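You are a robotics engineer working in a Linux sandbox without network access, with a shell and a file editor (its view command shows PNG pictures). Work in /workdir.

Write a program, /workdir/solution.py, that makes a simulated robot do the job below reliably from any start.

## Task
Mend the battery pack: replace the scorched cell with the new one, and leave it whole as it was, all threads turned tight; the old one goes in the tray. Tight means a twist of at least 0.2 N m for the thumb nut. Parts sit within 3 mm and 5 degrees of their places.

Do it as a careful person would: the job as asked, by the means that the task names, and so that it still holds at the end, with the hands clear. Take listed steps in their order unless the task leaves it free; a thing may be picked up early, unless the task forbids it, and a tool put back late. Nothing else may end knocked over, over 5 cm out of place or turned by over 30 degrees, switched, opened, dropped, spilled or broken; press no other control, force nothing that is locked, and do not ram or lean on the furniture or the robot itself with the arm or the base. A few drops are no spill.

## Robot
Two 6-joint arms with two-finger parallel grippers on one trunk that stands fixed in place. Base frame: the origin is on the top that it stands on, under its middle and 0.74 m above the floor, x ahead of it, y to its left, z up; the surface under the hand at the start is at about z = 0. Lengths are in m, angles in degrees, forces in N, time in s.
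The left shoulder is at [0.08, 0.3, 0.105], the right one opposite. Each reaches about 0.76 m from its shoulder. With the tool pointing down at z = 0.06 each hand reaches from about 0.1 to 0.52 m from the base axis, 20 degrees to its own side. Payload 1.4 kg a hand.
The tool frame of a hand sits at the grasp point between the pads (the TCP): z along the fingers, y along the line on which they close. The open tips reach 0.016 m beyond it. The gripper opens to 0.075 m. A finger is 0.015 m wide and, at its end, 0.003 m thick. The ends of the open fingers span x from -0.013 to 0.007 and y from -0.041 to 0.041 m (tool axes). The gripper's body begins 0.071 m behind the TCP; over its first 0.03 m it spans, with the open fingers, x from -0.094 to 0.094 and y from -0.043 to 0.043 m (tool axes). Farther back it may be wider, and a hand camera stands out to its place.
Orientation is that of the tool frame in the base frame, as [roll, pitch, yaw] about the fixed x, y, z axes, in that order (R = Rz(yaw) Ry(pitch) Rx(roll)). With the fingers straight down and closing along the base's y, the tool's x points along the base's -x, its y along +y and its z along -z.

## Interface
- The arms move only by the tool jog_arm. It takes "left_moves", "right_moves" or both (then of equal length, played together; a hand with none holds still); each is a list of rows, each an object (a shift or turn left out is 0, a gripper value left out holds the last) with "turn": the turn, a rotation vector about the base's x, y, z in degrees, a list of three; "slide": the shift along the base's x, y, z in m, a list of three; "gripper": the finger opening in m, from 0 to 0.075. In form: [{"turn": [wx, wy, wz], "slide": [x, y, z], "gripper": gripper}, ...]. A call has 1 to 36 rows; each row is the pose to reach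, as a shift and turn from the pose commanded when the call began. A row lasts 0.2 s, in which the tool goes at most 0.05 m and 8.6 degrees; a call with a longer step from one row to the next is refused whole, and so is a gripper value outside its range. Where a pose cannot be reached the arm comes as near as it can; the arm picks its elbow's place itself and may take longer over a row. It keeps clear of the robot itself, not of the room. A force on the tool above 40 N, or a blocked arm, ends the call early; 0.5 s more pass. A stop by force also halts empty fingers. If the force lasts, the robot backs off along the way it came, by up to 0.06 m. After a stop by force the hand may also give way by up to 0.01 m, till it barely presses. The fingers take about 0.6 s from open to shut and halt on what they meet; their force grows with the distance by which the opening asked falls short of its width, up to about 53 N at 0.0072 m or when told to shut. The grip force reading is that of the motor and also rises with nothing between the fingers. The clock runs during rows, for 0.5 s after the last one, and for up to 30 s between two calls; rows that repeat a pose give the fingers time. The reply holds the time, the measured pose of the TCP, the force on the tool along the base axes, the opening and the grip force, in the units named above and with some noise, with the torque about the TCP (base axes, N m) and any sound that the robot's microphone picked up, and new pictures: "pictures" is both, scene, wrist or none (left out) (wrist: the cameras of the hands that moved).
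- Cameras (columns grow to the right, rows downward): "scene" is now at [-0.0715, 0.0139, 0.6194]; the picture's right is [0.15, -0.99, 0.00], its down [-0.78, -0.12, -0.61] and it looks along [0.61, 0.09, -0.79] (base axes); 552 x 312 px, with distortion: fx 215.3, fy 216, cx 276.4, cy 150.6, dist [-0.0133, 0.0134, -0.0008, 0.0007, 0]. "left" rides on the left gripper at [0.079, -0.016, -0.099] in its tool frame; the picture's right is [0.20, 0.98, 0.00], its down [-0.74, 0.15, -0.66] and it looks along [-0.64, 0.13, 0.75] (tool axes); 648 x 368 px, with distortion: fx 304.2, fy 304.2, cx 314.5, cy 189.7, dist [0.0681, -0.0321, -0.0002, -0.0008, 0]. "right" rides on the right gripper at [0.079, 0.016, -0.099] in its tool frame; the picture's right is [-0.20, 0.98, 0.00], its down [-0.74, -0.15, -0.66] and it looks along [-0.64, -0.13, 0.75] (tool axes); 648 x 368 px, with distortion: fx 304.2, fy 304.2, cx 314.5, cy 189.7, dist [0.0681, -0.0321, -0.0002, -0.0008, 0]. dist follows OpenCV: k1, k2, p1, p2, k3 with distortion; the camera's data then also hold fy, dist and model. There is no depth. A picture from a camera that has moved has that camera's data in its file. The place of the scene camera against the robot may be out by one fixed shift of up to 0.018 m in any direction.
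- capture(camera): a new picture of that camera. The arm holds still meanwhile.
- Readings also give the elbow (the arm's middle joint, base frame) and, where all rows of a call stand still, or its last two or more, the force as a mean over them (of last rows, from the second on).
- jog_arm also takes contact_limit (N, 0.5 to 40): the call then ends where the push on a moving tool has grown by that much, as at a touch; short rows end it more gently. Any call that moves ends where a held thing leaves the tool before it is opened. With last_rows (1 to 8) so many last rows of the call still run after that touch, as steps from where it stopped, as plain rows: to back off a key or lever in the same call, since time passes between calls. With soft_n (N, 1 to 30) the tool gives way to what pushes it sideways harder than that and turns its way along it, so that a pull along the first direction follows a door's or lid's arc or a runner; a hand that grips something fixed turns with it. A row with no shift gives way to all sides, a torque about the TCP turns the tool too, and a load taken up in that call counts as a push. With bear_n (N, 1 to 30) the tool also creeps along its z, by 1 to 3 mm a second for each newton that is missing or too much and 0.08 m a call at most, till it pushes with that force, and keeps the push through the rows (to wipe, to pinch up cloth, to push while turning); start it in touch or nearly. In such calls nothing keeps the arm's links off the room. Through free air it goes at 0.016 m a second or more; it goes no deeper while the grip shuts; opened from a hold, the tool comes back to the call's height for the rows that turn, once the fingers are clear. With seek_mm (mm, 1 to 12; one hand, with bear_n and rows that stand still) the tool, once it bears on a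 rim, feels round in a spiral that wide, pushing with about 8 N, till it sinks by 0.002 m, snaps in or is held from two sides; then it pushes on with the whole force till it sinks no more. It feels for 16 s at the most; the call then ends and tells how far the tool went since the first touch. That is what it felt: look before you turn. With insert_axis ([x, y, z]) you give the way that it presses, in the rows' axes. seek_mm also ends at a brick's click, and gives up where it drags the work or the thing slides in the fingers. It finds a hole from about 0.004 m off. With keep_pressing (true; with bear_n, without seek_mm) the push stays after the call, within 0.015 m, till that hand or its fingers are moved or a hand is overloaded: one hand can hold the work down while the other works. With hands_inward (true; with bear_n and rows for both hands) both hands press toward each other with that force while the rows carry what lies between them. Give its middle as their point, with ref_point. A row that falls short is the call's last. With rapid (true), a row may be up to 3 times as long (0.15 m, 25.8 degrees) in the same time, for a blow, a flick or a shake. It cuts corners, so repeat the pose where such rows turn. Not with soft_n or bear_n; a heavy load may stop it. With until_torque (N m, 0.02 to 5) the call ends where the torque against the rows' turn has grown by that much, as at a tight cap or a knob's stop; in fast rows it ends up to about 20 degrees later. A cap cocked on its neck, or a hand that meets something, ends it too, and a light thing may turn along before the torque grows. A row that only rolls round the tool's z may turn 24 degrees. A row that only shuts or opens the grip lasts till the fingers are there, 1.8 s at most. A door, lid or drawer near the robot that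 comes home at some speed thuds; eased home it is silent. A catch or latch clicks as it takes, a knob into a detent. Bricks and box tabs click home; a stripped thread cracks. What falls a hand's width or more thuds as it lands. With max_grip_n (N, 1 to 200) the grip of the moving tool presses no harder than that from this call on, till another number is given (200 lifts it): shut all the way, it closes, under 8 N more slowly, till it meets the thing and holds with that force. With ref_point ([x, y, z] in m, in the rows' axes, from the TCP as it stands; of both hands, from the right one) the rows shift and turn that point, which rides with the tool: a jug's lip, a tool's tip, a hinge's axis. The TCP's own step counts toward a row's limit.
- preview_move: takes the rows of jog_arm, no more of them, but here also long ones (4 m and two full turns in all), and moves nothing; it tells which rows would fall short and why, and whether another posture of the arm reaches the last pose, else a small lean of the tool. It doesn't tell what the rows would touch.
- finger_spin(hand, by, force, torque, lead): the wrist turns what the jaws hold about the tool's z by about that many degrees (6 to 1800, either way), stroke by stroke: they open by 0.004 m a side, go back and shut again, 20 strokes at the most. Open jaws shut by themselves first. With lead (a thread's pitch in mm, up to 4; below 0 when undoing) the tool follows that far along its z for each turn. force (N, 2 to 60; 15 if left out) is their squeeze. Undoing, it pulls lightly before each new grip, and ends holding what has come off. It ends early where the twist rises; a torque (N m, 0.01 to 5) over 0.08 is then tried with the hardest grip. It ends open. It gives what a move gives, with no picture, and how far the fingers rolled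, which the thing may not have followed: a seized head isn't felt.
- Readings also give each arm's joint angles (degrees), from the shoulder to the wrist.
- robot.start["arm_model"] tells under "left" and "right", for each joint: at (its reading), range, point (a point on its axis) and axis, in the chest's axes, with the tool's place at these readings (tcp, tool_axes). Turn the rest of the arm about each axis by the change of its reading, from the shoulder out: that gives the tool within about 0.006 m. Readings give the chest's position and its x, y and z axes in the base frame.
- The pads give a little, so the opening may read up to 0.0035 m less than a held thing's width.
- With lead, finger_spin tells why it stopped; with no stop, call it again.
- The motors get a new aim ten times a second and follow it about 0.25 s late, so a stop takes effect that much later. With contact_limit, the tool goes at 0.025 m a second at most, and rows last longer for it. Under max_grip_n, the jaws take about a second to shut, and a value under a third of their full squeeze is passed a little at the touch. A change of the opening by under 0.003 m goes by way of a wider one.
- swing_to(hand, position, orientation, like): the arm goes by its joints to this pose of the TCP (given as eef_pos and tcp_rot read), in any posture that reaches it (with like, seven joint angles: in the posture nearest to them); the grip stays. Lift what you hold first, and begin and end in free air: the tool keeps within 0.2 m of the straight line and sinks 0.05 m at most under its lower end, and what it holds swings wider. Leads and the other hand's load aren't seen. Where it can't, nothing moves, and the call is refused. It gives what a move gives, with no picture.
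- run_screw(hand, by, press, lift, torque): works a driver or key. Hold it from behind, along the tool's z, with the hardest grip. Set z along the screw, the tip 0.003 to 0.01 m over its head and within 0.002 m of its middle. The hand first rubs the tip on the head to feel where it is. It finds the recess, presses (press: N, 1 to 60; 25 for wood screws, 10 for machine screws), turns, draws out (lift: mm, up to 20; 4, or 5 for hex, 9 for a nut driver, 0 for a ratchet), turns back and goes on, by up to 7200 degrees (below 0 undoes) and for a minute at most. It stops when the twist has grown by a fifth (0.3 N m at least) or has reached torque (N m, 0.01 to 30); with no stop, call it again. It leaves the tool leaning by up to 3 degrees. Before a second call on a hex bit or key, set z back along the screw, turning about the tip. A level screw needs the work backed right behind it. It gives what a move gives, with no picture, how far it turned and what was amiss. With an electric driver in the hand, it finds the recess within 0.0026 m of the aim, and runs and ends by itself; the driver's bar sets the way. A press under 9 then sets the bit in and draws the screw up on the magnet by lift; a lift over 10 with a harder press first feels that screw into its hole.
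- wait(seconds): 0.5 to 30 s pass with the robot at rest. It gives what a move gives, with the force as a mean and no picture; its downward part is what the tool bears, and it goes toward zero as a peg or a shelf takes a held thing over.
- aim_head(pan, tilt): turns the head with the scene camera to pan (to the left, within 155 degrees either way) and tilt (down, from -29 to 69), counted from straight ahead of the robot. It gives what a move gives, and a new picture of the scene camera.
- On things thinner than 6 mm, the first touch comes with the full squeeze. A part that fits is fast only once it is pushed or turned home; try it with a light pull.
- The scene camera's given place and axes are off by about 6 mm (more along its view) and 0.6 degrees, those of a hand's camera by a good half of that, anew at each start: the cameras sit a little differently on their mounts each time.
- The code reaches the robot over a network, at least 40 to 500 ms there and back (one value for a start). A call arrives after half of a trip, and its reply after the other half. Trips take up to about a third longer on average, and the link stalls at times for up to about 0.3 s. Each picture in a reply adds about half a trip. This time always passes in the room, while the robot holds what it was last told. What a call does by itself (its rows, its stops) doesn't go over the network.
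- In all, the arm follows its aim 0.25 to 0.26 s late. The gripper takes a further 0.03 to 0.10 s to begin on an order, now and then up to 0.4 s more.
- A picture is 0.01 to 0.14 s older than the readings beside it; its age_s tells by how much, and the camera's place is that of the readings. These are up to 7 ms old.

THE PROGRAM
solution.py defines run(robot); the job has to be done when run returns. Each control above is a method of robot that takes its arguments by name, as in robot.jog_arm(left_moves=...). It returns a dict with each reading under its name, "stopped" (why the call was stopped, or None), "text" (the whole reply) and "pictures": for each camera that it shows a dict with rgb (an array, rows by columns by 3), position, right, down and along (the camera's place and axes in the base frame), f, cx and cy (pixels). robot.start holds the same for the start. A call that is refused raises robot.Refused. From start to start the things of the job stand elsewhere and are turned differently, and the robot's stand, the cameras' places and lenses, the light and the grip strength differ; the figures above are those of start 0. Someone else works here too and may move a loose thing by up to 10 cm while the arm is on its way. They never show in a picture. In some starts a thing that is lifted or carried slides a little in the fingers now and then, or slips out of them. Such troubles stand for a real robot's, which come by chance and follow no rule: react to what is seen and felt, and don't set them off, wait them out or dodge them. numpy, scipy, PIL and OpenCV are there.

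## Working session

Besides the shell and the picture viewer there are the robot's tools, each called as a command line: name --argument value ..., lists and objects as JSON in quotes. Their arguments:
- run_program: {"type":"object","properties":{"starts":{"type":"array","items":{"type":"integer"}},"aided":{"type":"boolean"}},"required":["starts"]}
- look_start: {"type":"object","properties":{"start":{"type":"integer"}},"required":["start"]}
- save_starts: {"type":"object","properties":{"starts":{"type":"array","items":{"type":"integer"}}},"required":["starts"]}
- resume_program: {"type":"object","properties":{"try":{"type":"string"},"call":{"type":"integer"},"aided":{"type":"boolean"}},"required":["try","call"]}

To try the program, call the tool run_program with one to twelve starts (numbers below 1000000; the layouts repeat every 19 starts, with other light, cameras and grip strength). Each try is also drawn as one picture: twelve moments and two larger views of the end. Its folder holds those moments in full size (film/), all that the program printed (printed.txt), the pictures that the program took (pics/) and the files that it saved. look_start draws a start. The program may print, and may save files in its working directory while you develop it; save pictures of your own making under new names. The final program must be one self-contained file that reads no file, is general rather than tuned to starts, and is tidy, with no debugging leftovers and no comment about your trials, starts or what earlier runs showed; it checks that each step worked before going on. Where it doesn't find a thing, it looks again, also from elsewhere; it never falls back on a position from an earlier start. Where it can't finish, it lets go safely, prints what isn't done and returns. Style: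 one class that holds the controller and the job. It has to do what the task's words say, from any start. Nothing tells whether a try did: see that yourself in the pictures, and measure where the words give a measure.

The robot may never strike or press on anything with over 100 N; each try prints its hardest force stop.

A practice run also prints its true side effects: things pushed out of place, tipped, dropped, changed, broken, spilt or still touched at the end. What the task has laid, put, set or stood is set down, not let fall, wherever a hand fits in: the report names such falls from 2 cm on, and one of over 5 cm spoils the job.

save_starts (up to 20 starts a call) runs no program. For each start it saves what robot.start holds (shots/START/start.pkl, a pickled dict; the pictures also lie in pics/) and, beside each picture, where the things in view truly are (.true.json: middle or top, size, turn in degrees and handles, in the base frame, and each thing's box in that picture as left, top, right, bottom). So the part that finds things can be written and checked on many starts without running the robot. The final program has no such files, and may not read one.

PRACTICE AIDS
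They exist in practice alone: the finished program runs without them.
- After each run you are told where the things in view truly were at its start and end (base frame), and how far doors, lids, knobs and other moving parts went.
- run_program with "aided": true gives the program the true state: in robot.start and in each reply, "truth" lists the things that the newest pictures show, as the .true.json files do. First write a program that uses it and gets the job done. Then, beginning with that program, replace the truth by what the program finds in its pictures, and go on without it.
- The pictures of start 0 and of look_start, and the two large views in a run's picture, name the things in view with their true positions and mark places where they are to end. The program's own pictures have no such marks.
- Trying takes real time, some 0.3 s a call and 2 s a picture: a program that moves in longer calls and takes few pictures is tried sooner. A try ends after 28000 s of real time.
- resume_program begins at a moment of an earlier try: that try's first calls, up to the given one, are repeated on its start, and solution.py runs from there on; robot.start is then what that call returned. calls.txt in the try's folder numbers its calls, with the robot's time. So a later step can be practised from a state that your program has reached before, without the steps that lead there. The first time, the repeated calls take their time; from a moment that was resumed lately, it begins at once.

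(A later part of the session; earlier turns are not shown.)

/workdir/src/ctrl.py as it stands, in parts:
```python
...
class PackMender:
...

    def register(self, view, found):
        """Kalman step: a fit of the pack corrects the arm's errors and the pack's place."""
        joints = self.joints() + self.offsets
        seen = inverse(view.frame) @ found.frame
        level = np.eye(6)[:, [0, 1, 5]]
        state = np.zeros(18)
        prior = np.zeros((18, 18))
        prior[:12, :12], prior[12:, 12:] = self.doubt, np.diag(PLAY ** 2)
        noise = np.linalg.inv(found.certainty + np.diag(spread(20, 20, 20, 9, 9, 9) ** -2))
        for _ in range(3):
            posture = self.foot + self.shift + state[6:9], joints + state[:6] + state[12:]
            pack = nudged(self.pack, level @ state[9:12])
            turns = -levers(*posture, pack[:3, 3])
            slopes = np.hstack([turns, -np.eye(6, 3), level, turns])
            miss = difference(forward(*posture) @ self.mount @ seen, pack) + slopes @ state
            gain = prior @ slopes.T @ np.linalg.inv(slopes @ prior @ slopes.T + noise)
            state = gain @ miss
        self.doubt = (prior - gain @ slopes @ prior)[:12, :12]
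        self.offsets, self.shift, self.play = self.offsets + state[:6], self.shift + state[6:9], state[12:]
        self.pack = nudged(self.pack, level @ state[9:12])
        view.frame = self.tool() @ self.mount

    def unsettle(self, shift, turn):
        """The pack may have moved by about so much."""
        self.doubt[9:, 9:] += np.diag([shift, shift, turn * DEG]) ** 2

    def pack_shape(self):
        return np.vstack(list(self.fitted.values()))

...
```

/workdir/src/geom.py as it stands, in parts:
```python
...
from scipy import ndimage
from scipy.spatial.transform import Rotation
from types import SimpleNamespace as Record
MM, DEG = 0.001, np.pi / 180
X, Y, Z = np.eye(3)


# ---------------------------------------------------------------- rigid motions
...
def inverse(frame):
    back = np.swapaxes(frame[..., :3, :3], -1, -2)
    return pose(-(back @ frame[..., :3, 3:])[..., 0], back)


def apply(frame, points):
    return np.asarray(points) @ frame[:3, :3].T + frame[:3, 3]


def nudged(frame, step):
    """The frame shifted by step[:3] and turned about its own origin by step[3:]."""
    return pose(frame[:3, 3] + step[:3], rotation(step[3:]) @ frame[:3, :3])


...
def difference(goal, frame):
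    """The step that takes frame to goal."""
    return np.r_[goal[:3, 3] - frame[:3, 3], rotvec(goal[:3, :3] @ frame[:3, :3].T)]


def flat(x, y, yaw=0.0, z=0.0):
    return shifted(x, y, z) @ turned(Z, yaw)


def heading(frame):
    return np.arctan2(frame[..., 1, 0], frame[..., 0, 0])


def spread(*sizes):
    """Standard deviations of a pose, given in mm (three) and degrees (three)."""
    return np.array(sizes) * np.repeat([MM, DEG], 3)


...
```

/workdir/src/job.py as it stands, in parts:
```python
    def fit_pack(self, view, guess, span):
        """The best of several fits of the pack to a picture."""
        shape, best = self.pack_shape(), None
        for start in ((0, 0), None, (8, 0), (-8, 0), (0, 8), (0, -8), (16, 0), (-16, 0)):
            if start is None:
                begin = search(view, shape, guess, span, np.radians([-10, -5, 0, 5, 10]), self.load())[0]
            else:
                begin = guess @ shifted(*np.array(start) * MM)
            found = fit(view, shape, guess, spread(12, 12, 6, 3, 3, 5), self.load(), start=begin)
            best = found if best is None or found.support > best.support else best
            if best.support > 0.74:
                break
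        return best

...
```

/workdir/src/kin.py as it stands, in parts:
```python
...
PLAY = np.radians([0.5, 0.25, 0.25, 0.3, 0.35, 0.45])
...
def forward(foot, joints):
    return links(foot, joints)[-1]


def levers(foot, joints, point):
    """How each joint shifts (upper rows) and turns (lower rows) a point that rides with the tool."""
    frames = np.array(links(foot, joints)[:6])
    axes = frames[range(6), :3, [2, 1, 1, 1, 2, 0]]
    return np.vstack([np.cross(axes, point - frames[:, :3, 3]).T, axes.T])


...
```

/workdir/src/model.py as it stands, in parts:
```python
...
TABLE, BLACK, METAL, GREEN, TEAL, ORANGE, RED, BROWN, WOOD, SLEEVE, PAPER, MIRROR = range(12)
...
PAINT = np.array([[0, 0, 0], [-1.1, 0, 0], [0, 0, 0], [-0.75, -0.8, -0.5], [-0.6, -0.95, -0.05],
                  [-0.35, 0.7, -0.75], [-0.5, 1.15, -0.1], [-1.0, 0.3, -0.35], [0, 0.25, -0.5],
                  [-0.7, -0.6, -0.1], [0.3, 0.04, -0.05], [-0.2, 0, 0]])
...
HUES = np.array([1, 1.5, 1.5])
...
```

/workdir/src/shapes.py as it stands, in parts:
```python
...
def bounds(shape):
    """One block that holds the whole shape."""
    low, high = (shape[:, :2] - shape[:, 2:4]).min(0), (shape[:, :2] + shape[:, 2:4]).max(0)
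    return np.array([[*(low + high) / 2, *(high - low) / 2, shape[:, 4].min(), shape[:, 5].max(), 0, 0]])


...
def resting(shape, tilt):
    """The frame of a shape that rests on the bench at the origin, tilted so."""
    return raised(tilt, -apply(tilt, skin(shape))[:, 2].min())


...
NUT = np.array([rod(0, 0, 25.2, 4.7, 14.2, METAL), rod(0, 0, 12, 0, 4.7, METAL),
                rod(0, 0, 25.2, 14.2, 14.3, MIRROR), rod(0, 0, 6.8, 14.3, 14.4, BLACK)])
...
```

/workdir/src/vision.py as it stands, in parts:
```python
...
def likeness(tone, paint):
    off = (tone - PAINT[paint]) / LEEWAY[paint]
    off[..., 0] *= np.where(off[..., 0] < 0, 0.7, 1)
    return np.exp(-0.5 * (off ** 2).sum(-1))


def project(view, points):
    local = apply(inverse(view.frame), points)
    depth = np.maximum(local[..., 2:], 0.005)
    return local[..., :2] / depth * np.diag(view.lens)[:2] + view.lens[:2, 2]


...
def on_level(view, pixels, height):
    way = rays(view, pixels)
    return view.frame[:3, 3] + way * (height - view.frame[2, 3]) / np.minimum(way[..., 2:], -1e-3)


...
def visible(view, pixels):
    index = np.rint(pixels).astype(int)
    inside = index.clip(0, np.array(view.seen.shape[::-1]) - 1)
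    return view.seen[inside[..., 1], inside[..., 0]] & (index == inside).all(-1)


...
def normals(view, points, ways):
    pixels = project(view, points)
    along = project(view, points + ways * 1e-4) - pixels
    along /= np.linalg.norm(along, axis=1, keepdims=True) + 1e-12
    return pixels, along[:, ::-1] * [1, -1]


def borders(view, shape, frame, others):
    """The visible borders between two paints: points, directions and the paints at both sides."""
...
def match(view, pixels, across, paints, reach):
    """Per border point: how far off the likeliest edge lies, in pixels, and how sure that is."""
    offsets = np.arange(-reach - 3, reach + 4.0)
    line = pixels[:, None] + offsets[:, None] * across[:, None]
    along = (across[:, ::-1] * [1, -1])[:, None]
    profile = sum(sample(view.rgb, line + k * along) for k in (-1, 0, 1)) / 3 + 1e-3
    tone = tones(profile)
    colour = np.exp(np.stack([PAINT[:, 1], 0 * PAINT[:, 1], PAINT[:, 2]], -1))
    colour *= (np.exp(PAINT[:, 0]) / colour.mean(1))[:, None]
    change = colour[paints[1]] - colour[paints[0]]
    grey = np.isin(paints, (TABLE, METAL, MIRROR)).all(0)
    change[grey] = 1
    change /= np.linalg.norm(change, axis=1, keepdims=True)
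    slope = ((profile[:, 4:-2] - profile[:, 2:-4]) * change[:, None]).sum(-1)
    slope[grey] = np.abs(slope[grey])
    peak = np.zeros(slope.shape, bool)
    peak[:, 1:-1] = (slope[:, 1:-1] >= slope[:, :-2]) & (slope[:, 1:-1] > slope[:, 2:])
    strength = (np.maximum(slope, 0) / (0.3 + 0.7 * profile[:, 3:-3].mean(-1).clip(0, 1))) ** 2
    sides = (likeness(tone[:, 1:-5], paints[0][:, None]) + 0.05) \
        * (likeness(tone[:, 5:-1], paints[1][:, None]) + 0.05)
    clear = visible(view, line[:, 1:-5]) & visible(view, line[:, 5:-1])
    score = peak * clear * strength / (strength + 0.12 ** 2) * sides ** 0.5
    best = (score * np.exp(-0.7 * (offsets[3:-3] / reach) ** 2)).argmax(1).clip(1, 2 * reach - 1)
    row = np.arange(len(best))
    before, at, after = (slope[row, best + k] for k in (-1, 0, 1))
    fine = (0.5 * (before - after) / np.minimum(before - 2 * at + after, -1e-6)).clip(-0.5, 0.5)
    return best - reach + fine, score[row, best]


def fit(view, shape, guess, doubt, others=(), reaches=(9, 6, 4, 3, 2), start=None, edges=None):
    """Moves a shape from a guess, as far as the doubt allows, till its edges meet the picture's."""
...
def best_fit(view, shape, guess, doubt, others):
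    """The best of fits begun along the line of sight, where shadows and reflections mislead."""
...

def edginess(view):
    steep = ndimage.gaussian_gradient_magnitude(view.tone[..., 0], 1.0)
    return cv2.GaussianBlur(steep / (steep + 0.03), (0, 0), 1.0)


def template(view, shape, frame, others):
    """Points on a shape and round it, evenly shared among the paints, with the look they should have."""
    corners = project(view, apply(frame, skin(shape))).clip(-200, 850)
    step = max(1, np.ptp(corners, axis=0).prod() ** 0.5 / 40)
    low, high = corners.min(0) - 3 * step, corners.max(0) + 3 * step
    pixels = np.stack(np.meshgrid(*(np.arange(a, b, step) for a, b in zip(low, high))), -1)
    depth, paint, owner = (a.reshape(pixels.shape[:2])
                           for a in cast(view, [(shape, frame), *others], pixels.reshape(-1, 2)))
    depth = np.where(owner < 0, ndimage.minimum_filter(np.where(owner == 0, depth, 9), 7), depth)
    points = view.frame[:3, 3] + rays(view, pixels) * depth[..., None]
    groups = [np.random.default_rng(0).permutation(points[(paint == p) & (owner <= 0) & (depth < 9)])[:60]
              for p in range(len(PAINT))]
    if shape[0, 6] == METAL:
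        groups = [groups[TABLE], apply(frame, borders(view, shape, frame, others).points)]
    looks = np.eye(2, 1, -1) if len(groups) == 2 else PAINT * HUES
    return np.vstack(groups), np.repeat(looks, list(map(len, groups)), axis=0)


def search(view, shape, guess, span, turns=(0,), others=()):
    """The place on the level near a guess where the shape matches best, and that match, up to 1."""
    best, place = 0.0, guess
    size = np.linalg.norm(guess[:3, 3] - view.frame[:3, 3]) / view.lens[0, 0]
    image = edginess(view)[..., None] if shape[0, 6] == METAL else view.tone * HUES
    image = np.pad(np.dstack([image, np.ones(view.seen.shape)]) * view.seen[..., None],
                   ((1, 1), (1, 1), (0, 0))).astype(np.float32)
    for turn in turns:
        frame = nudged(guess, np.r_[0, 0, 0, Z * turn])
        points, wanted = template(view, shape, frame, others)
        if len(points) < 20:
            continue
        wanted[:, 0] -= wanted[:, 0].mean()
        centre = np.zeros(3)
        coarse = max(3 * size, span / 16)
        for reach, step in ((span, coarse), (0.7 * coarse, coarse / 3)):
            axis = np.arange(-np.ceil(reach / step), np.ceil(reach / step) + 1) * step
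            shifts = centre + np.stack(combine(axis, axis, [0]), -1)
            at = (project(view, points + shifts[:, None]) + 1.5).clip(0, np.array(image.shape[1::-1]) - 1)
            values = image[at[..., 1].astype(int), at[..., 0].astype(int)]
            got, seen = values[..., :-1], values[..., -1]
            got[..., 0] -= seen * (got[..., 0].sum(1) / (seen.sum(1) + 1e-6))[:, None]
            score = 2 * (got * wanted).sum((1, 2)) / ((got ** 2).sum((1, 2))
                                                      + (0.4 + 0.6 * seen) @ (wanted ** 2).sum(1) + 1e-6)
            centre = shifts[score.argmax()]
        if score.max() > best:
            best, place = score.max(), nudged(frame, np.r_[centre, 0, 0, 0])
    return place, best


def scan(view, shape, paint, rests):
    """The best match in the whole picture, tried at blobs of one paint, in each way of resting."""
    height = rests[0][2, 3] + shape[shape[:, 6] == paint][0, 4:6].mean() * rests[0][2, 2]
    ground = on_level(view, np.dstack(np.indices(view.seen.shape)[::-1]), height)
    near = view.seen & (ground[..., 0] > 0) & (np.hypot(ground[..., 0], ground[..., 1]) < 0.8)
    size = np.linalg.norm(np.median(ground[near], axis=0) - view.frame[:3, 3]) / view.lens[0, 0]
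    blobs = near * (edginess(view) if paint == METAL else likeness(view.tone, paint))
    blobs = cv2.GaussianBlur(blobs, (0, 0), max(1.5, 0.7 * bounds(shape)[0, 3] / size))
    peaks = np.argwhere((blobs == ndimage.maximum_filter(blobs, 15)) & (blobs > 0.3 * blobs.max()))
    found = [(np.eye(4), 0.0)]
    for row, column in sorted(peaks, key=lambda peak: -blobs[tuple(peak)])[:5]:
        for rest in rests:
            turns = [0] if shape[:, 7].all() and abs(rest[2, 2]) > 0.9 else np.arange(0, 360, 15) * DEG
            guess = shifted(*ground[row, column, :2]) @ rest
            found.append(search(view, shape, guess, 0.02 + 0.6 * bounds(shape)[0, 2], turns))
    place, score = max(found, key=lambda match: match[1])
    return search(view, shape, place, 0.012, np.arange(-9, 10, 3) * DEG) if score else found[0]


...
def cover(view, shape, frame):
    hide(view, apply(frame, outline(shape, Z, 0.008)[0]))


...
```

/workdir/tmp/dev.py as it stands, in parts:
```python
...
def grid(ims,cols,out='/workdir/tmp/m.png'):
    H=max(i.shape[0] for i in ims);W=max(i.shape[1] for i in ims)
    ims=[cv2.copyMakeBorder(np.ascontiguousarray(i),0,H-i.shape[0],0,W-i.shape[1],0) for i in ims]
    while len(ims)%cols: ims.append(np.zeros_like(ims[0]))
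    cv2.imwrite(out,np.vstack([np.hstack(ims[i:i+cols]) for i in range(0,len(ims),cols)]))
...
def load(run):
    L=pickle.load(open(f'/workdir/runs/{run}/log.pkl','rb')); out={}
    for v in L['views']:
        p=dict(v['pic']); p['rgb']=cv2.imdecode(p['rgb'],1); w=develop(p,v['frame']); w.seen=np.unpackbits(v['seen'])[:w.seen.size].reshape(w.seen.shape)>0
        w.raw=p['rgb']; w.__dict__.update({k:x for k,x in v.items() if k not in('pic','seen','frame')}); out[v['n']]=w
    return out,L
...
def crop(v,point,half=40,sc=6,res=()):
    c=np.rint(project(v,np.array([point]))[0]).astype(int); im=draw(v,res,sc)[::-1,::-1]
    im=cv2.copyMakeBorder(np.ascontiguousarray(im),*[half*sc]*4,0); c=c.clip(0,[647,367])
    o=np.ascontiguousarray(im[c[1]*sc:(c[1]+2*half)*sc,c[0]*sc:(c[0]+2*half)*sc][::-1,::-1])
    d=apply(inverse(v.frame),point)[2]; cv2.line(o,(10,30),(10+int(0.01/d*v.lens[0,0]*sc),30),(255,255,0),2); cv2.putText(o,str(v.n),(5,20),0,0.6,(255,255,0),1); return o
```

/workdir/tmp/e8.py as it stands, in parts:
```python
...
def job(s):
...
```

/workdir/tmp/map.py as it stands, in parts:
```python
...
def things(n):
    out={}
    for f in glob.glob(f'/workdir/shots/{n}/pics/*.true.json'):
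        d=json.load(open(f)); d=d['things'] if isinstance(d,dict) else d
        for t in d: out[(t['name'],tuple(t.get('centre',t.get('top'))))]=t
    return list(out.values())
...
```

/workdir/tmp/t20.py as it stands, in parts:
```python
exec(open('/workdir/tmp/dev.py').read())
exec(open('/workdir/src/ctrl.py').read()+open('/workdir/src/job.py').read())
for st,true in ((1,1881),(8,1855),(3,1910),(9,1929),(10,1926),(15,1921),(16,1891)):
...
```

View /workdir/tmp/m.png

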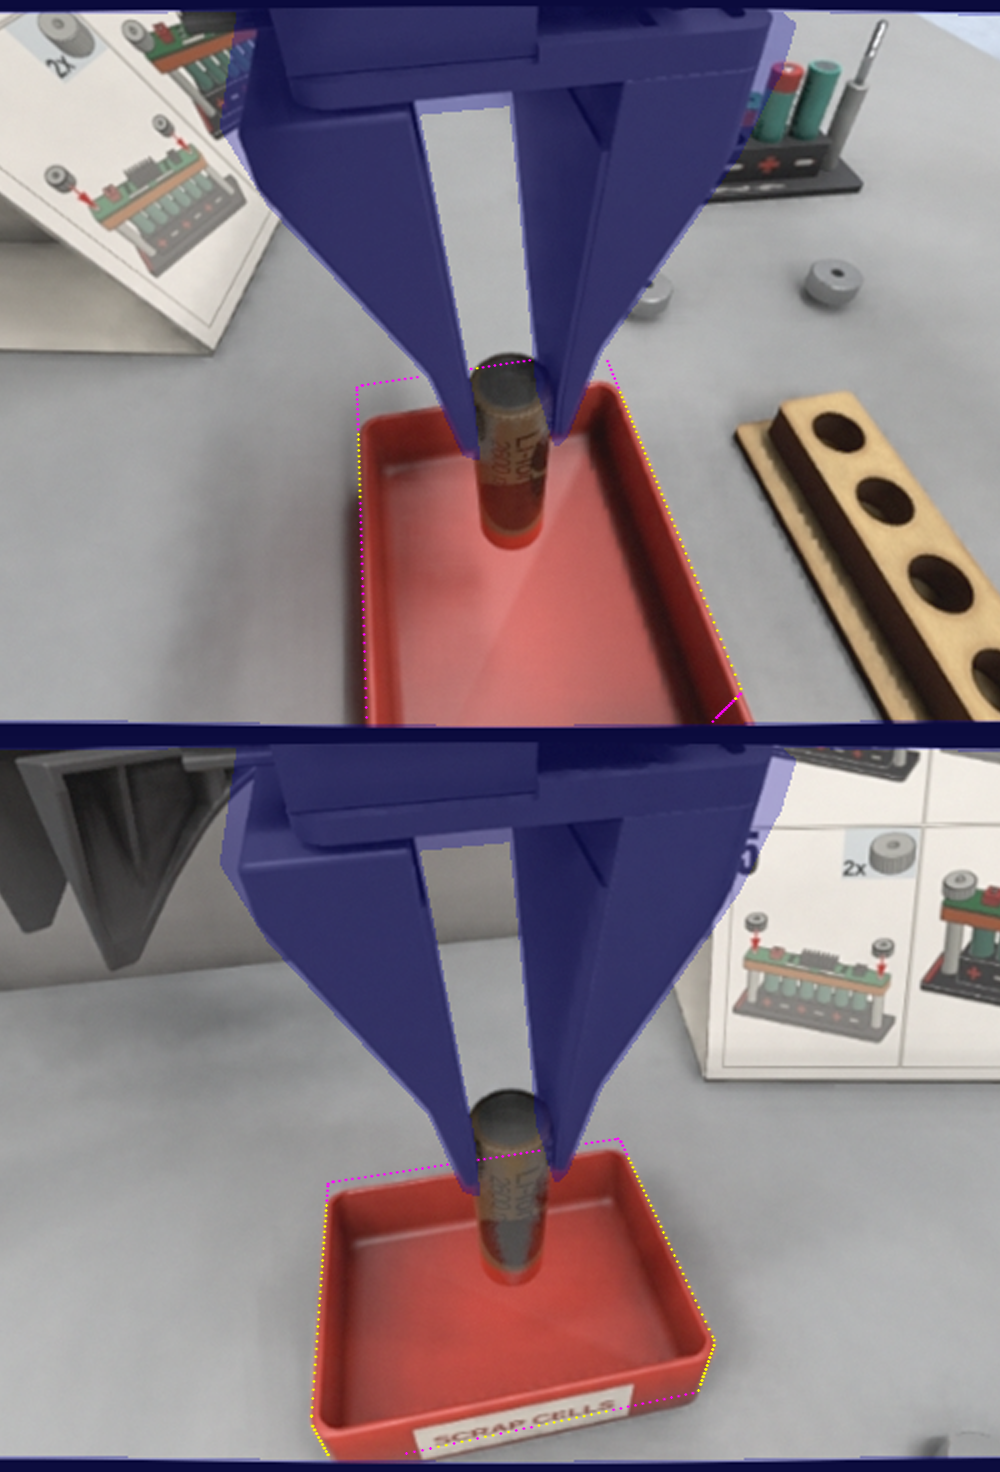

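```bash
cd /workdir; cat > tmp/v1.py <<'E'
exec(open('/workdir/tmp/dev.py').read())
ims=[]
for st in (0,1,2,3,11,16,17,9,8):
    V,L=load(f'014_start{st}'); k=0
    for n,v in V.items():
        c=v.things.get('new cell')
        if c is None or n<90 or v.held or np.linalg.norm((v.frame@inverse(v.mount))[:2,3]-c.frame[:2,3])>0.012: continue
        f=best_fit(v,c.shape,c.frame,spread(8,8,1.5,.5,.5,.1),[]); print(st,n,'%.2f'%f.support,f.count,end='; '); ims.append(crop(v,apply(f.frame,[0,0,0.02]),45,4,[f])); k+=1
        if k==1: break
grid(ims,4)
E
python3 tmp/v1.py
```

```text
0 172 0.50 76; 1 157 0.04 6; 2 204 0.42 67; 3 90 0.90 70; 11 167 0.44 66; 16 164 0.57 93; 17 178 0.46 73; 
```

View /workdir/tmp/m.png

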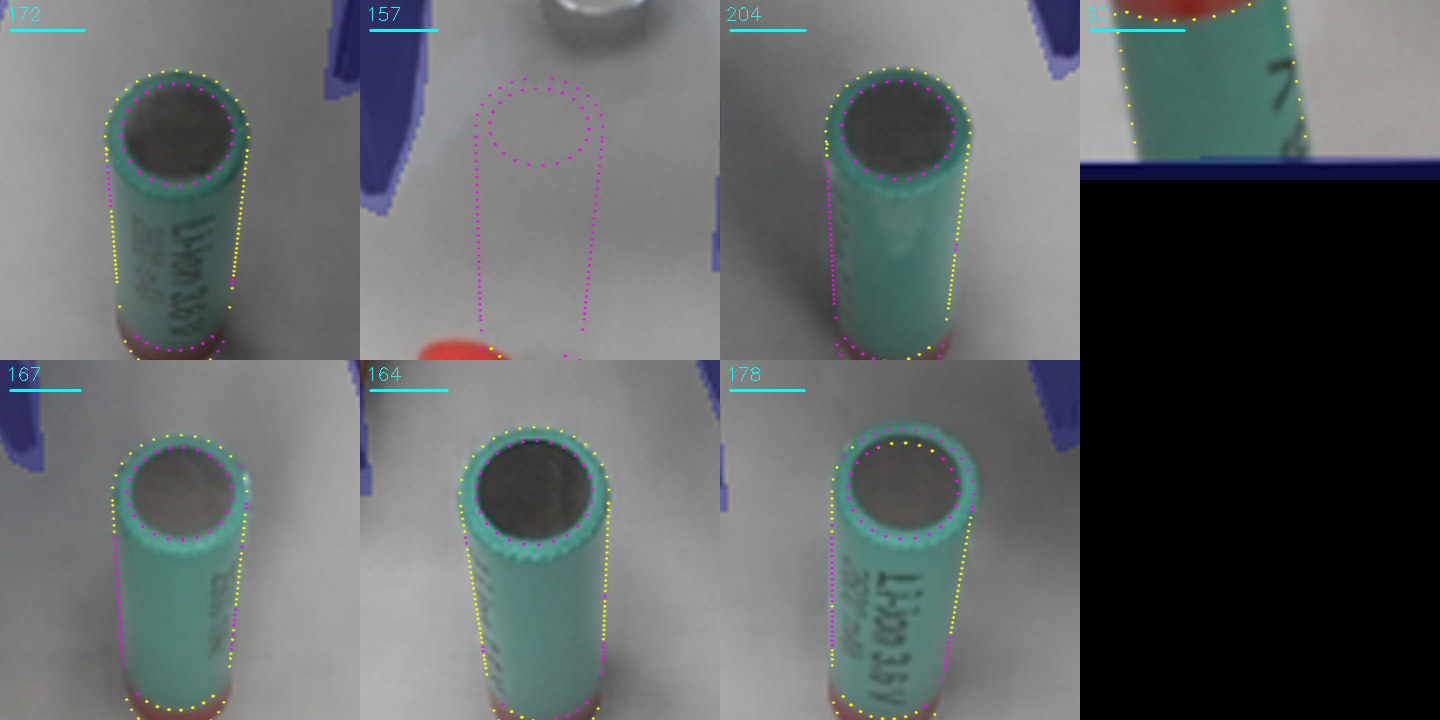

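```bash
cd /workdir; cp src/vision.py tmp/vision_old.py; python3 - <<'E'
import re
s=open('/workdir/src/vision.py').read()
old=s[s.index("    change = colour[paints[1]] - colour[paints[0]]\n"):s.index("    peak = np.zeros(slope.shape, bool)")]
new='''    change = colour[paints[1]] - colour[paints[0]]
    change[np.isin(paints, (TABLE, METAL, MIRROR)).all(0)] = 1
    change /= np.linalg.norm(change, axis=1, keepdims=True)
    rise, lighter = profile[:, 4:-2] - profile[:, 2:-4], change.mean(1, keepdims=True)
    shading = rise.sum(-1) * lighter
    telling = np.abs(np.diff(PAINT[paints, 0], axis=0)).T > 0.65
    slope = (rise * (change - lighter)[:, None]).sum(-1) + np.where(telling, shading, np.abs(shading))
'''
open('/workdir/src/vision.py','w').write(s.replace(old,new))
E
cat > tmp/cases.py <<'E'
exec(open('/workdir/tmp/dev.py').read())
import glob,os
def cases(runs,every=6):
    for run in runs:
        V,L=load(run); k=0; seen={}
        for n,v in V.items():
            if v.pack is None: continue
            tool=v.frame@inverse(v.mount); pack=np.vstack(list(v.fitted.values())); held=[(v.held.shape,tool@v.held.frame)] if v.held else []
            if v.held: yield run,n,'held '+v.held.name[:3],v,v.held.shape,held[0][1],[(pack,v.pack)]
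            if np.linalg.norm(tool[:2,3]-v.pack[:2,3])<0.1 and n>8:
                k+=1
                if k%every==0 or v.held: yield run,n,'pack'+('H' if v.held else ''),v,pack,v.pack,held
            for name,t in v.things.items():
                if name in('holder','leaflet','tray') or v.held: continue
                if np.linalg.norm(tool[:2,3]-t.frame[:2,3])<0.03 and seen.get(name,0)<4:
                    seen[name]=seen.get(name,0)+1
                    yield run,n,name[:3]+(' inv' if name=='new cell' and n>90 else ''),v,t.shape,t.frame,[(pack,v.pack)]
E
cat > tmp/t21.py <<'E'
exec(open('/workdir/tmp/cases.py').read())
new=match; g={}; exec(open('/workdir/tmp/vision_old.py').read(),dict(globals()),g); old=g['match']
R={}
for run,n,kind,v,shape,frame,others in cases([f'014_start{k}' for k in (0,1,2,3,11,16,17)]):
    r=[]
    for match in (old,new):
        if kind.startswith('held'): r.append(fit(v,shape,frame,spread(2,2,2,2,2,2),others))
        elif kind.startswith('pack'): r.append(fit(v,shape,frame,spread(12,12,6,1.5,1.5,5),others))
        else: r.append(best_fit(v,shape,frame,spread(8,8,1.5,.5,.5,.1 if shape[:,7].all() and abs(frame[2,2])>.9 else 5),others))
    R.setdefault(kind,[]).append((r[0].support,r[1].support,np.linalg.norm((r[0].frame-r[1].frame)[:3,3])*1000))
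for k,a in R.items():
    a=np.array(a); print(k,len(a),'old',np.percentile(a[:,0],[0,10,50]),'new',np.percentile(a[:,1],[0,10,50]),'shift',np.percentile(a[:,2],[50,90,100]))
E
time python3 tmp/t21.py
```

```text
new 27 old [0.54 0.67 0.81] new [0.61 0.69 0.81] shift [0.15 1.18 2.7 ]
held new 20 old [0.33 0.53 0.88] new [0.53 0.66 0.89] shift [0.06 0.36 1.58]
pack 35 old [0.12 0.49 0.81] new [0.13 0.41 0.84] shift [0.07 0.74 4.12]
held nut 29 old [0.66 0.78 0.86] new [0.68 0.78 0.89] shift [0.  0.  0.5]
packH 19 old [0.68 0.7  0.85] new [0.71 0.75 0.89] shift [0.06 0.44 1.13]
held lid 9 old [0.47 0.5  0.63] new [0.48 0.56 0.72] shift [0.45 0.97 1.02]
held old 36 old [0.08 0.12 0.13] new [0.08 0.12 0.13] shift [0. 0. 0.]
lid 4 old [0.61 0.62 0.68] new [0.61 0.63 0.7 ] shift [0.1  0.13 0.13]
nut 6 old [0.78 0.8  0.83] new [0.78 0.8  0.83] shift [0. 0. 0.]
new inv 1 old [0.04 0.04 0.04] new [0.06 0.06 0.06] shift [2.06 2.06 2.06]
old 5 old [0.89 0.9  0.94] new [0.89 0.9  0.94] shift [0. 0. 0.]
real	1m36.198s
user	1m36.659s
sys	0m1.476s
```

```bash
cd /workdir; grep -h "in hand old" runs/014_start*/printed.txt | cut -c1-120 | head -8; cat > tmp/v1.py <<'E'
exec(open('/workdir/tmp/dev.py').read())
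ims=[]
for st in (0,2,3,11,16,17):
    V,L=load(f'014_start{st}'); k=0
    for n,v in V.items():
        c=v.things.get('new cell')
        if c is None or n<160 or v.held or np.linalg.norm((v.frame@inverse(v.mount))[:2,3]-c.frame[:2,3])>0.012: continue
        f=best_fit(v,c.shape,c.frame,spread(8,8,1.5,.5,.5,.1),[]); print(st,n,'%.2f'%f.support,f.count,end='; '); k+=1
        if k==1 and st in (2,11,17): ims.append(crop(v,apply(f.frame,[0,0,0.0]),60,3,[f]))
        if k==2: break
    for n,v in V.items():
        if v.held and v.held.name=='old cell':
            f=fit(v,v.held.shape,v.frame@inverse(v.mount)@v.held.frame,spread(2,2,2,2,2,2)); 
            if st in (0,3,16): ims.append(crop(v,apply(f.frame,[0,0,0.0]),60,3,[f]))
            break
grid(ims,3)
E
python3 tmp/v1.py
```

```text
#166 t=473 r=867 in hand old cell 0.13 10 [0. 0. 0. 0. 0. 0.] [-0.4  0.  33.5]
#151 t=443 r=769 in hand old cell 0.13 10 [0. 0. 0. 0. 0. 0.] [-1.1  0.  34. ]
#161 t=433 r=907 in hand old cell 0.17 14 [0. 0. 0. 0. 0. 0.] [-1.   0.  33.6]
#158 t=506 r=857 in hand old cell 0.11 9 [0. 0. 0. 0. 0. 0.] [ 0.6  0.  34. ]
#156 t=427 r=808 in hand old cell 0.99 78 [-1.2  0.1  0.8 -0.3 -0.8 -0. ] [-0.8  0.1 35.3]
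#172 t=454 r=849 in hand old cell 0.52 47 [0. 0. 0. 0. 0. 0.] [14.7  0.  25.9]
#182 t=509 r=971 in hand old cell 0.95 78 [-0.5 -0.1  1.1  0.  -0.6  0. ] [-0.7 -0.1 35.4]
#198 t=533 r=1005 in hand old cell 0.22 20 [0. 0. 0. 0. 0. 0.] [ 1.9  0.  36.6]
0 172 0.88 136; 0 176 0.89 134; 2 204 0.86 138; 2 208 0.83 128; 3 233 0.95 155; 3 237 0.76 122; 11 167 0.84 125; 11 173 0.91 136; 16 164 0.93 152; 16 170 0.85 134; 17 178 0.82 131; 17 182 0.90 140; 
```

View /workdir/tmp/m.png

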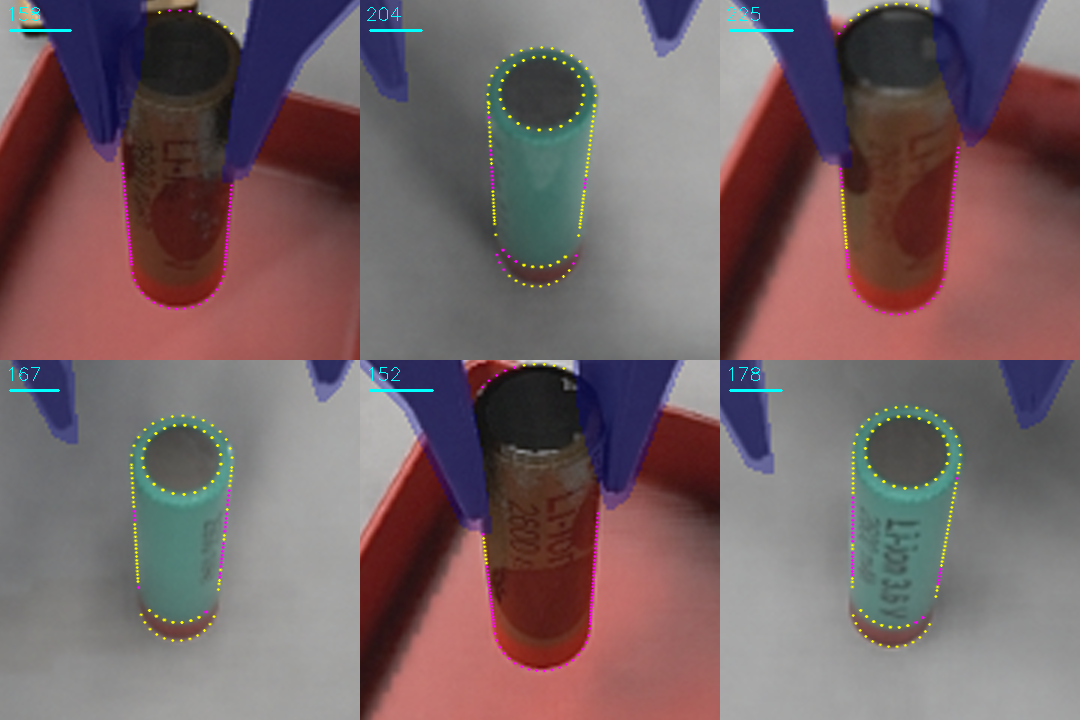

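```bash
cd /workdir; python3 - <<'E'
s=open('/workdir/src/vision.py').read()
old=s[s.index("def edginess(view):"):s.index("def template(")]
new='''def grain(view):
    """Per pixel: how much lighter it is than its surroundings, and the edge in it as a doubled direction."""
    light = view.tone[..., 0]
    steep = sum(ndimage.gaussian_filter(light, 1.0, order) * unit for order, unit in (((0, 1), 1), ((1, 0), 1j)))
    edge = steep ** 2 / (np.abs(steep) ** 2 + 0.015 ** 2)
    spot = (light - cv2.GaussianBlur(light, (0, 0), 12)).clip(-0.4, 0) * 2.5
    return cv2.GaussianBlur(np.dstack([spot, edge.real, edge.imag]), (0, 0), 0.8)


'''
s=s.replace(old,new)
old=s[s.index("    if shape[0, 6] == METAL:\n        groups"):s.index("def search(")]
new='''    if shape[0, 6] != METAL:
        return np.vstack(groups), np.repeat(PAINT * HUES, list(map(len, groups)), axis=0)
    rims = borders(view, shape, frame, others)
    edge = (normals(view, apply(frame, rims.points), rims.ways @ frame[:3, :3].T)[1] @ [1, 1j]) ** 2
    plain = np.vstack([groups[TABLE][:30], groups[MIRROR][:30]])
    return (np.vstack([plain, groups[BLACK], apply(frame, rims.points)]),
            np.vstack([0 * plain, 0 * groups[BLACK] - X, np.stack([0 * edge.real, edge.real, edge.imag], -1)]))


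'''
s=s.replace(old,new)
s=s.replace("image = edginess(view)[..., None] if shape[0, 6] == METAL else view.tone * HUES","image = grain(view) if shape[0, 6] == METAL else view.tone * HUES")
old=s[s.index("    blobs = near * (edginess(view)"):s.index("    peaks = np.argwhere((blobs")]
new='''    blobs = near * likeness(view.tone, paint)
    blobs = cv2.GaussianBlur(blobs, (0, 0), max(1.5, 0.7 * bounds(shape)[0, 3] / size))
'''
open('/workdir/src/vision.py','w').write(s)
E
cat > tmp/t22.py <<'E'
exec(open('/workdir/tmp/dev.py').read())
if not __import__('os').path.exists('/workdir/tmp/nutcases.pkl'):
    C=[]
    for st in (0,1,2,3,11,16,17):
        V,L=load(f'014_start{st}')
        for n,v in V.items():
            T=[np.array(t['centre']) for t in v.truth if t['name']=='thumb nut' and t['centre'][2]<0.012]
            T=[c for c in T if visible(v,project(v,c+np.array([[0,0,0],[.012,0,0],[-.012,0,0],[0,.012,0],[0,-.012,0]]))).all() and np.linalg.norm(c-v.frame[:3,3])<0.3]
            if T: C.append((st,n,T,v))
    pickle.dump(C[::2],open('/workdir/tmp/nutcases.pkl','wb'))
C=pickle.load(open('/workdir/tmp/nutcases.pkl','rb')); print(len(C))
rng=np.random.default_rng(0)
def others(v):
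    tool=v.frame@inverse(v.mount)
    return [(t.shape,t.frame) for k,t in v.things.items() if 'nut' not in k]+[(np.vstack(list(v.fitted.values())),v.pack)]+([(v.held.shape,tool@v.held.frame)] if v.held else [])
for st,n,T,v in C:
    c=T[0]; t0=time.time(); g,sc=search(v,NUT,flat(*(c[:2]+rng.uniform(-.012,.012,2))),0.025,[0],others(v)); f=best_fit(v,NUT,g,spread(8,8,1.5,.5,.5,.1),others(v))
    g2,sc2=search(v,NUT,flat(*(c[:2]+[0.0,0.06*np.sign(v.frame[1,3]-c[1])])),0.02,[0],others(v))
    print('%d/%d d%.0f s%.2f f%.2f/%d e%.0f (else %.2f)'%(st,n,np.linalg.norm(c-v.frame[:3,3])*1000,sc,f.support,f.count,np.linalg.norm(f.frame[:2,3]-c[:2])*1000,sc2),end=' | ')
E
time python3 tmp/t22.py
```

```text
72
0/91 d289 s0.65 f0.77/57 e3 (else 0.09) | 0/136 d254 s0.62 f0.91/86 e2 (else 0.08) | 0/222 d281 s0.63 f0.92/78 e3 (else 0.07) | 0/234 d143 s0.68 f0.88/135 e1 (else 0.21) | 0/251 d260 s0.66 f0.84/69 e8 (else 0.23) | 0/255 d255 s0.62 f0.87/80 e7 (else 0.22) | 0/261 d257 s0.63 f0.84/71 e8 (else 0.23) | 0/265 d256 s0.66 f0.84/78 e7 (else 0.20) | 0/271 d255 s0.65 f0.86/76 e8 (else 0.24) | 0/275 d257 s0.63 f0.84/77 e7 (else 0.20) | 0/279 d250 s0.63 f0.88/76 e8 (else 0.25) | 0/283 d255 s0.64 f0.81/75 e7 (else 0.25) | 0/289 d142 s0.73 f0.89/139 e5 (else 0.45) | 0/293 d255 s0.63 f0.89/78 e8 (else 0.27) | 1/120 d228 s0.72 f0.87/87 e3 (else 0.00) | 1/132 d255 s0.67 f0.92/84 e2 (else 0.01) | 1/141 d298 s0.57 f0.92/77 e3 (else 0.10) | 1/157 d273 s0.56 f0.82/73 e2 (else 0.19) | 1/161 d290 s0.41 f0.77/48 e2 (else 0.23) | 1/171 d279 s0.57 f0.92/79 e2 (else 0.18) | 1/177 d281 s0.57 f0.90/77 e2 (else 0.18) | 1/183 d279 s0.58 f0.84/72 e3 (else 0.19) | 1/189 d188 s0.65 f0.77/85 e5 (else 0.19) | 1/193 d246 s0.70 f0.80/72 e1 (else 0.00) | 1/197 d278 s0.55 f0.88/76 e2 (else 0.19) | 1/201 d187 s0.68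 f0.74/81 e5 (else 0.21) | 1/205 d189 s0.70 f0.78/86 e5 (else 0.20) | 1/209 d247 s0.71 f0.78/73 e1 (else 0.00) | 1/220 d241 s0.41 f0.69/36 e29 (else 0.32) | 1/227 d256 s0.60 f0.82/76 e1 (else 0.51) | 1/231 d245 s0.62 f0.81/75 e2 (else 0.20) | 1/235 d242 s0.59 f0.85/82 e2 (else 0.24) | 1/239 d247 s0.58 f0.82/76 e2 (else 0.19) | 1/245 d230 s0.64 f0.83/82 e2 (else 0.25) | 1/249 d239 s0.61 f0.77/74 e2 (else 0.26) | 1/253 d240 s0.63 f0.78/77 e2 (else 0.26) | 1/257 d241 s0.59 f0.82/77 e2 (else 0.21) | 2/133 d225 s0.59 f0.98/80 e3 (else 0.17) | 2/141 d235 s0.69 f0.94/95 e4 (else 0.10) | 2/154 d250 s0.69 f0.99/94 e4 (else 0.10) | 2/191 d290 s0.64 f0.99/87 e4 (else 0.15) | 3/203 d235 s0.67 f0.86/83 e2 (else 0.20) | 3/217 d235 s0.66 f0.84/83 e3 (else 0.13) | 3/237 d258 s0.66 f0.92/87 e1 (else 0.11) | 3/245 d255 s0.66 f0.95/90 e2 (else 0.11) | 3/255 d255 s0.65 f0.98/93 e2 (else 0.10) | 3/263 d253 s0.68 f0.95/88 e2 (else 0.11) | 3/273 d250 s0.65 f0.92/87 e2 (else 0.12) | 3/281 d249 s0.69 f0.95/90 e1 (else 0.13) | 3/291 d261 s0.66 f0.95/87 e2 (else 0.11) | 3/299 d251 s0.67 f0.95/93 e2 (else 0.11) | 11/138 d279 s0.63 f0.93/81 e2 (else 0.16) | 11/152 d279 s0.58 f0.99/85 e2 (else 0.12) | 11/173 d283 s0.54 f0.84/72 e2 (else 0.22) | 11/185 d283 s0.58 f0.89/77 e2 (else 0.00) | 11/199 d284 s0.56 f0.91/79 e2 (else 0.00) | 11/211 d284 s0.61 f0.92/80 e1 (else 0.00) | 11/225 d281 s0.53 f0.85/73 e1 (else 0.26) | 11/237 d282 s0.61 f0.84/73 e1 (else 0.25) | 11/251 d284 s0.57 f0.92/80 e1 (else 0.00) | 11/263 d282 s0.56 f0.87/75 e2 (else 0.21) | 16/131 d260 s0.62 f0.91/85 e3 (else 0.10) | 17/134 d288 s0.65 f0.98/85 e1 (else 0.09) | 17/148 d255 s0.69 f0.87/82 e2 (else 0.12) | 17/178 d290 s0.58 f0.93/78 e2 (else 0.17) | 17/186 d297 s0.57 f0.96/81 e3 (else 0.00) | 17/200 d295 s0.60 f0.93/78 e3 (else 0.00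) | 17/208 d292 s0.58 f0.94/79 e3 (else 0.17) | 17/218 d296 s0.58 f0.94/79 e3 (else 0.00) | 17/226 d292 s0.61 f0.93/78 e3 (else 0.19) | 17/236 d298 s0.58 f0.94/79 e3 (else 0.00) | 17/244 d292 s0.59 f0.94/79 e2 (else 0.17) | 
real	0m30.191s
user	0m29.373s
sys	0m2.572s
```

```bash
cd /workdir; cat > tmp/t23.py <<'E'
exec(open('/workdir/tmp/dev.py').read())
C=pickle.load(open('/workdir/tmp/nutcases.pkl','rb'))
def others(v):
    tool=v.frame@inverse(v.mount)
    return [(t.shape,t.frame) for k,t in v.things.items() if 'nut' not in k]+[(np.vstack(list(v.fitted.values())),v.pack)]+([(v.held.shape,tool@v.held.frame)] if v.held else [])
R=[]
for st,n,T,v in C:
    for b in others(v): cover(v,*b)
    ground=on_level(v,np.dstack(np.indices(v.seen.shape)[::-1]),0.0143)
    near=v.seen&(ground[...,0]>0)&(np.hypot(ground[...,0],ground[...,1])<0.8)
    light=v.tone[...,0]
    blobs=near*(ndimage.grey_closing(light,13)-light)*likeness(ndimage.grey_closing(v.tone,(13,13,1)),METAL)
    blobs=cv2.GaussianBlur(blobs,(0,0),2.5)
    peaks=np.argwhere((blobs==ndimage.maximum_filter(blobs,15))&(blobs>0.1*blobs.max())); peaks=np.array(sorted(peaks,key=lambda p:-blobs[tuple(p)]))
    d=np.linalg.norm(ground[peaks[:,0],peaks[:,1],:2]-T[0][:2],axis=1)
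    R.append(int(np.argmax(d<0.016)) if (d<0.016).any() else -1)
print(R)
E
python3 tmp/t23.py
```

```text
[0, 0, 1, 1, 0, 3, 0, 4, 0, 3, 0, 3, 0, 1, 0, 0, 1, 4, -1, 0, 0, 0, 0, 0, 0, 0, 0, 0, -1, 2, 8, 0, 7, 2, 0, 0, 0, 0, 0, 1, 5, 0, 0, 0, 0, 0, 0, 0, 0, 0, 0, 2, 2, 3, 3, 3, 3, 4, 3, 3, 2, 0, 0, 1, 0, 1, 1, 0, 1, 1, 1, 0]
```

```bash
cd /workdir; python3 - <<'E'
s=open('/workdir/src/vision.py').read()
old=s[s.index("    size = np.linalg.norm(np.median(ground[near]"):s.index("        for rest in rests:\n")]
new='''    if paint == METAL:
        around = ndimage.grey_closing(view.tone, (13, 13, 1))
        blobs, blur, count = (around - view.tone)[..., 0] * likeness(around, METAL), 2.5, 12
    else:
        size = np.linalg.norm(np.median(ground[near], axis=0) - view.frame[:3, 3]) / view.lens[0, 0]
        blobs, blur, count = likeness(view.tone, paint), max(1.5, 0.7 * bounds(shape)[0, 3] / size), 5
    blobs = cv2.GaussianBlur(near * blobs, (0, 0), blur)
    peaks = np.argwhere((blobs == ndimage.maximum_filter(blobs, 15)) & (blobs > 1.5 / count * blobs.max()))
    found = [(np.eye(4), 0.0)]
    for row, column in sorted(peaks, key=lambda peak: -blobs[tuple(peak)])[:count]:
'''
s=s.replace(old,new).replace('"""The best match in the whole picture, tried at blobs of one paint, in each way of resting."""','"""The best match in the whole picture, in each way of resting, tried at blobs of a paint or holes in metal."""')
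open('/workdir/src/vision.py','w').write(s)
s=open('/workdir/src/ctrl.py').read()
old=s[s.index("    def register(self, view, found):"):s.index("    def unsettle(")]
new='''    def bearing(self, state, play=1.0):
        """How the arm's errors, the pack's place and the joints' play bear on the pack as seen, and their doubt."""
        posture = self.foot + self.shift + state[6:9], self.joints() + self.offsets + state[:6] + state[12:]
        pack = nudged(self.pack, LEVEL @ state[9:12])
        turns = -levers(*posture, pack[:3, 3])
        return Record(camera=forward(*posture) @ self.mount, pack=pack, doubt=block_diag(self.doubt, play * np.diag(PLAY ** 2)),
                      slopes=np.hstack([turns, -np.eye(6, 3), LEVEL, turns]))

    def pack_doubt(self):
        """How far the pack may appear from where it is believed to be."""
        now = self.bearing(np.zeros(18))
        return now.slopes @ now.doubt @ now.slopes.T

    def register(self, view, found):
        """Kalman step: a fit of the pack corrects the arm's errors and the pack's place.

        A surprising height or tilt is put down to passing play, a surprising place to the pack having moved.
        """
        seen, state = inverse(view.frame) @ found.frame, np.zeros(18)
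        noise = np.linalg.inv(found.certainty + np.diag(spread(20, 20, 20, 9, 9, 9) ** -2))
        miss, doubt = difference(self.bearing(state).camera @ seen, self.pack), self.pack_doubt() + noise
        upright, level = (miss[k] @ np.linalg.solve(doubt[k][:, k], miss[k]) for k in ([2, 3, 4], [0, 1, 5]))
        if level > 16 + upright:
            self.unsettle(np.hypot(*miss[:2]), miss[5] / DEG)
        for _ in range(3):
            now = self.bearing(state, max(1, upright / 6) ** 2)
            gain = now.doubt @ now.slopes.T @ np.linalg.inv(now.slopes @ now.doubt @ now.slopes.T + noise)
            state = gain @ (difference(now.camera @ seen, now.pack) + now.slopes @ state)
        self.doubt = (now.doubt - gain @ now.slopes @ now.doubt)[:12, :12]
        self.offsets, self.shift, self.play = self.offsets + state[:6], self.shift + state[6:9], state[12:]
        self.pack = nudged(self.pack, LEVEL @ state[9:12])
        view.frame = self.tool() @ self.mount

'''
open('/workdir/src/ctrl.py','w').write(s.replace(old,new))
s=open('/workdir/src/geom.py').read()
s=s.replace("from scipy.spatial","from scipy.linalg import block_diag\nfrom scipy.spatial").replace("X, Y, Z = np.eye(3)\n","X, Y, Z = np.eye(3)\nLEVEL = np.eye(6)[:, [0, 1, 5]]\n")
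open('/workdir/src/geom.py','w').write(s)
s=open('/workdir/src/job.py').read()
s=s.replace("        shape, best = self.pack_shape(), None\n","        shape, best = self.pack_shape(), None\n        doubt = 3 * self.pack_doubt() + np.diag(spread(12, 12, 0, 0, 0, 5) ** 2)\n")
s=s.replace("found = fit(view, shape, guess, spread(12, 12, 6, 3, 3, 5), self.load(), start=begin)","found = fit(view, shape, guess, doubt, self.load(), start=begin)").replace("if best.support > 0.74:","if best.support > 0.78:")
open('/workdir/src/job.py','w').write(s)
E
cat > tmp/t24.py <<'E'
exec(open('/workdir/tmp/dev.py').read())
exec(open('/workdir/src/ctrl.py').read().replace("        if level > 16","        self.chi = upright, level\n        if level > 16")+open('/workdir/src/job.py').read())
class R(PackMender):
    def __init__(s): pass
    def joints(s): return s.q
for run in sys.argv[1:]:
    V,L=load(run); s=R(); vs=list(V.values()); v=vs[0]; st=pickle.loads(L['marks']['end']); s.foot=st['foot']; s.q=v.joints; s.held=None
    s.offsets,s.play,s.shift=np.zeros(6),np.zeros(6),np.zeros(3); ties=np.eye(12); ties[6:9,:6]=-levers(s.foot,s.q,forward(s.foot,s.q)[:3,3])[:3]
    s.doubt=ties@np.diag(np.r_[np.radians([0.01,0.8,0.8,3,2,3]),.002,.002,.002,.05,.05,.5]**2)@ties.T
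    out=[]; prev=None; k=0
    for i,v in enumerate(vs[1:],1):
        tool=v.frame@inverse(v.mount)
        if i>3 and (np.linalg.norm(tool[:2,3]-v.pack[:2,3])>0.1 or tool[2,3]<0.08): continue
        if i>3 and abs(v.joints[5]-s.q[5])<0.1 and k>3: continue
        s.q=v.joints; s.mount=v.mount; s.fitted=v.fitted; s.held=v.held; s.play=np.zeros(6)
        rel=inverse(v.frame)@(v.pack if i>1 else vs[2].pack); v.frame=s.tool()@s.mount
        if i==1 or (i>3 and np.linalg.norm((v.frame@rel-s.pack)[:2,3])>0.012 and np.linalg.norm((v.pack-prev)[:2,3])>0.005):
            g=v.frame@rel; s.pack=flat(*g[:2,3],heading(g)); s.unsettle(0.01,4); out.append('*')
        elif i>3: s.unsettle(0.001,0.7)
        prev=v.pack; f=s.fit_pack(v,s.pack,0.025)
        if f.support<0.6: out.append('-'); continue
        s.register(v,f); k+=1; out.append('%d:%.2f/%.0f/%.0f[%.1f]'%(v.n,f.support,*s.chi,s.offsets[5]/DEG))
        if k>9: break
    print(run[-7:],' '.join(out),flush=True)
E
(python3 tmp/t24.py 018_start15 018_start16 014_start0 014_start1 014_start2 014_start3 > tmp/o1.txt &  python3 tmp/t24.py 014_start5 014_start11 014_start16 014_start17 018_start9 018_start10 > tmp/o2.txt; wait); cat tmp/o1.txt tmp/o2.txt
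```

```text
start15 * 4:0.87/2/0[-0.6] 7:0.90/0/0[-1.2] 9:0.79/7/1[1.4] 11:0.86/0/1[0.2] * 48:0.96/2/1[-0.1] 54:0.81/0/1[-0.2] 60:0.97/1/1[-0.1] 66:0.79/0/2[-0.7] 72:0.96/1/2[-0.4] 78:0.79/0/2[-0.8]
start16 * 4:0.90/1/0[-0.3] 7:0.90/2/0[-3.1] 9:0.89/1/0[-4.2] 11:0.88/1/0[-4.0] 48:0.90/1/1[-3.7] 54:0.85/3/7[-3.0] - - - - - - - - - - -
_start0 * 4:0.90/2/0[0.9] 7:0.90/1/0[2.2] 9:0.88/0/0[2.4] 11:0.86/0/0[2.4] * 48:0.90/1/0[2.4] 134:0.67/0/17[2.4] 149:0.94/0/0[2.3] 220:0.83/1/0[2.2] 239:0.90/1/0[2.3]
_start1 * 4:0.89/4/0[0.9] 7:0.89/1/0[2.4] 9:0.93/1/0[1.0] 31:0.87/0/0[0.9] 118:0.82/0/13[2.6] 132:0.88/2/5[1.7]
_start2 * 4:0.88/2/0[-0.5] 7:0.87/4/0[4.6] 9:0.90/2/0[2.9] 11:0.90/0/0[2.9] * 52:0.84/2/0[3.0] * 139:0.93/1/0[2.9]
_start3 * 4:0.91/2/0[0.5] 7:0.88/2/0[3.1] 9:0.85/2/1[3.1] 11:0.79/37/2[3.2] * - 115:0.70/5/0[3.4] * 201:0.82/1/0[3.4] 235:0.78/2/0[3.2]
_start5 * - 6:0.74/12/0[-0.9] 9:0.77/3/0[-1.5] 11:0.88/43/3[-3.6] 13:0.81/44/2[-3.8] * 25:0.82/11/0[-4.2]
start11 * 4:0.88/1/0[0.5] 7:0.88/1/0[-2.7] 9:0.89/0/0[-3.2] 11:0.92/0/0[-3.2] * 23:0.81/2/0[-3.1] 47:0.90/1/0[-3.2] 91:0.91/4/17[-3.0] 93:0.91/2/2[-3.0] 136:0.88/0/6[-3.0]
start16 * 4:0.90/1/0[-0.3] 7:0.92/1/0[-2.8] 9:0.89/1/0[-4.3] 42:0.88/0/0[-4.3] 129:0.91/2/33[-4.2] 143:0.95/0/1[-4.2]
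start17 * 4:0.92/1/0[0.1] 7:0.84/0/0[-0.1] 9:0.87/1/0[-0.2] 11:0.90/0/0[-0.3] * 48:0.91/0/0[-0.2] 134:0.92/0/5[-0.1]
_start9 * 4:0.89/1/0[0.4] 7:0.90/0/0[2.0] 9:0.87/0/0[2.5] 11:0.92/0/0[2.5] * 23:0.87/0/0[2.5] 60:0.88/1/1[2.5] 66:0.87/0/2[2.5] 72:0.87/3/0[2.4] 78:0.87/0/1[2.4] 84:0.89/0/1[2.5]
start10 * 4:0.90/2/0[-0.0] 7:0.91/0/0[1.8] 9:0.89/1/0[1.7] 11:0.90/1/0[1.7] 48:0.94/2/3[2.1] 54:0.87/1/1[2.1] 60:0.92/1/2[2.3] 66:0.84/2/2[2.1] 72:0.92/2/29[2.1]
```

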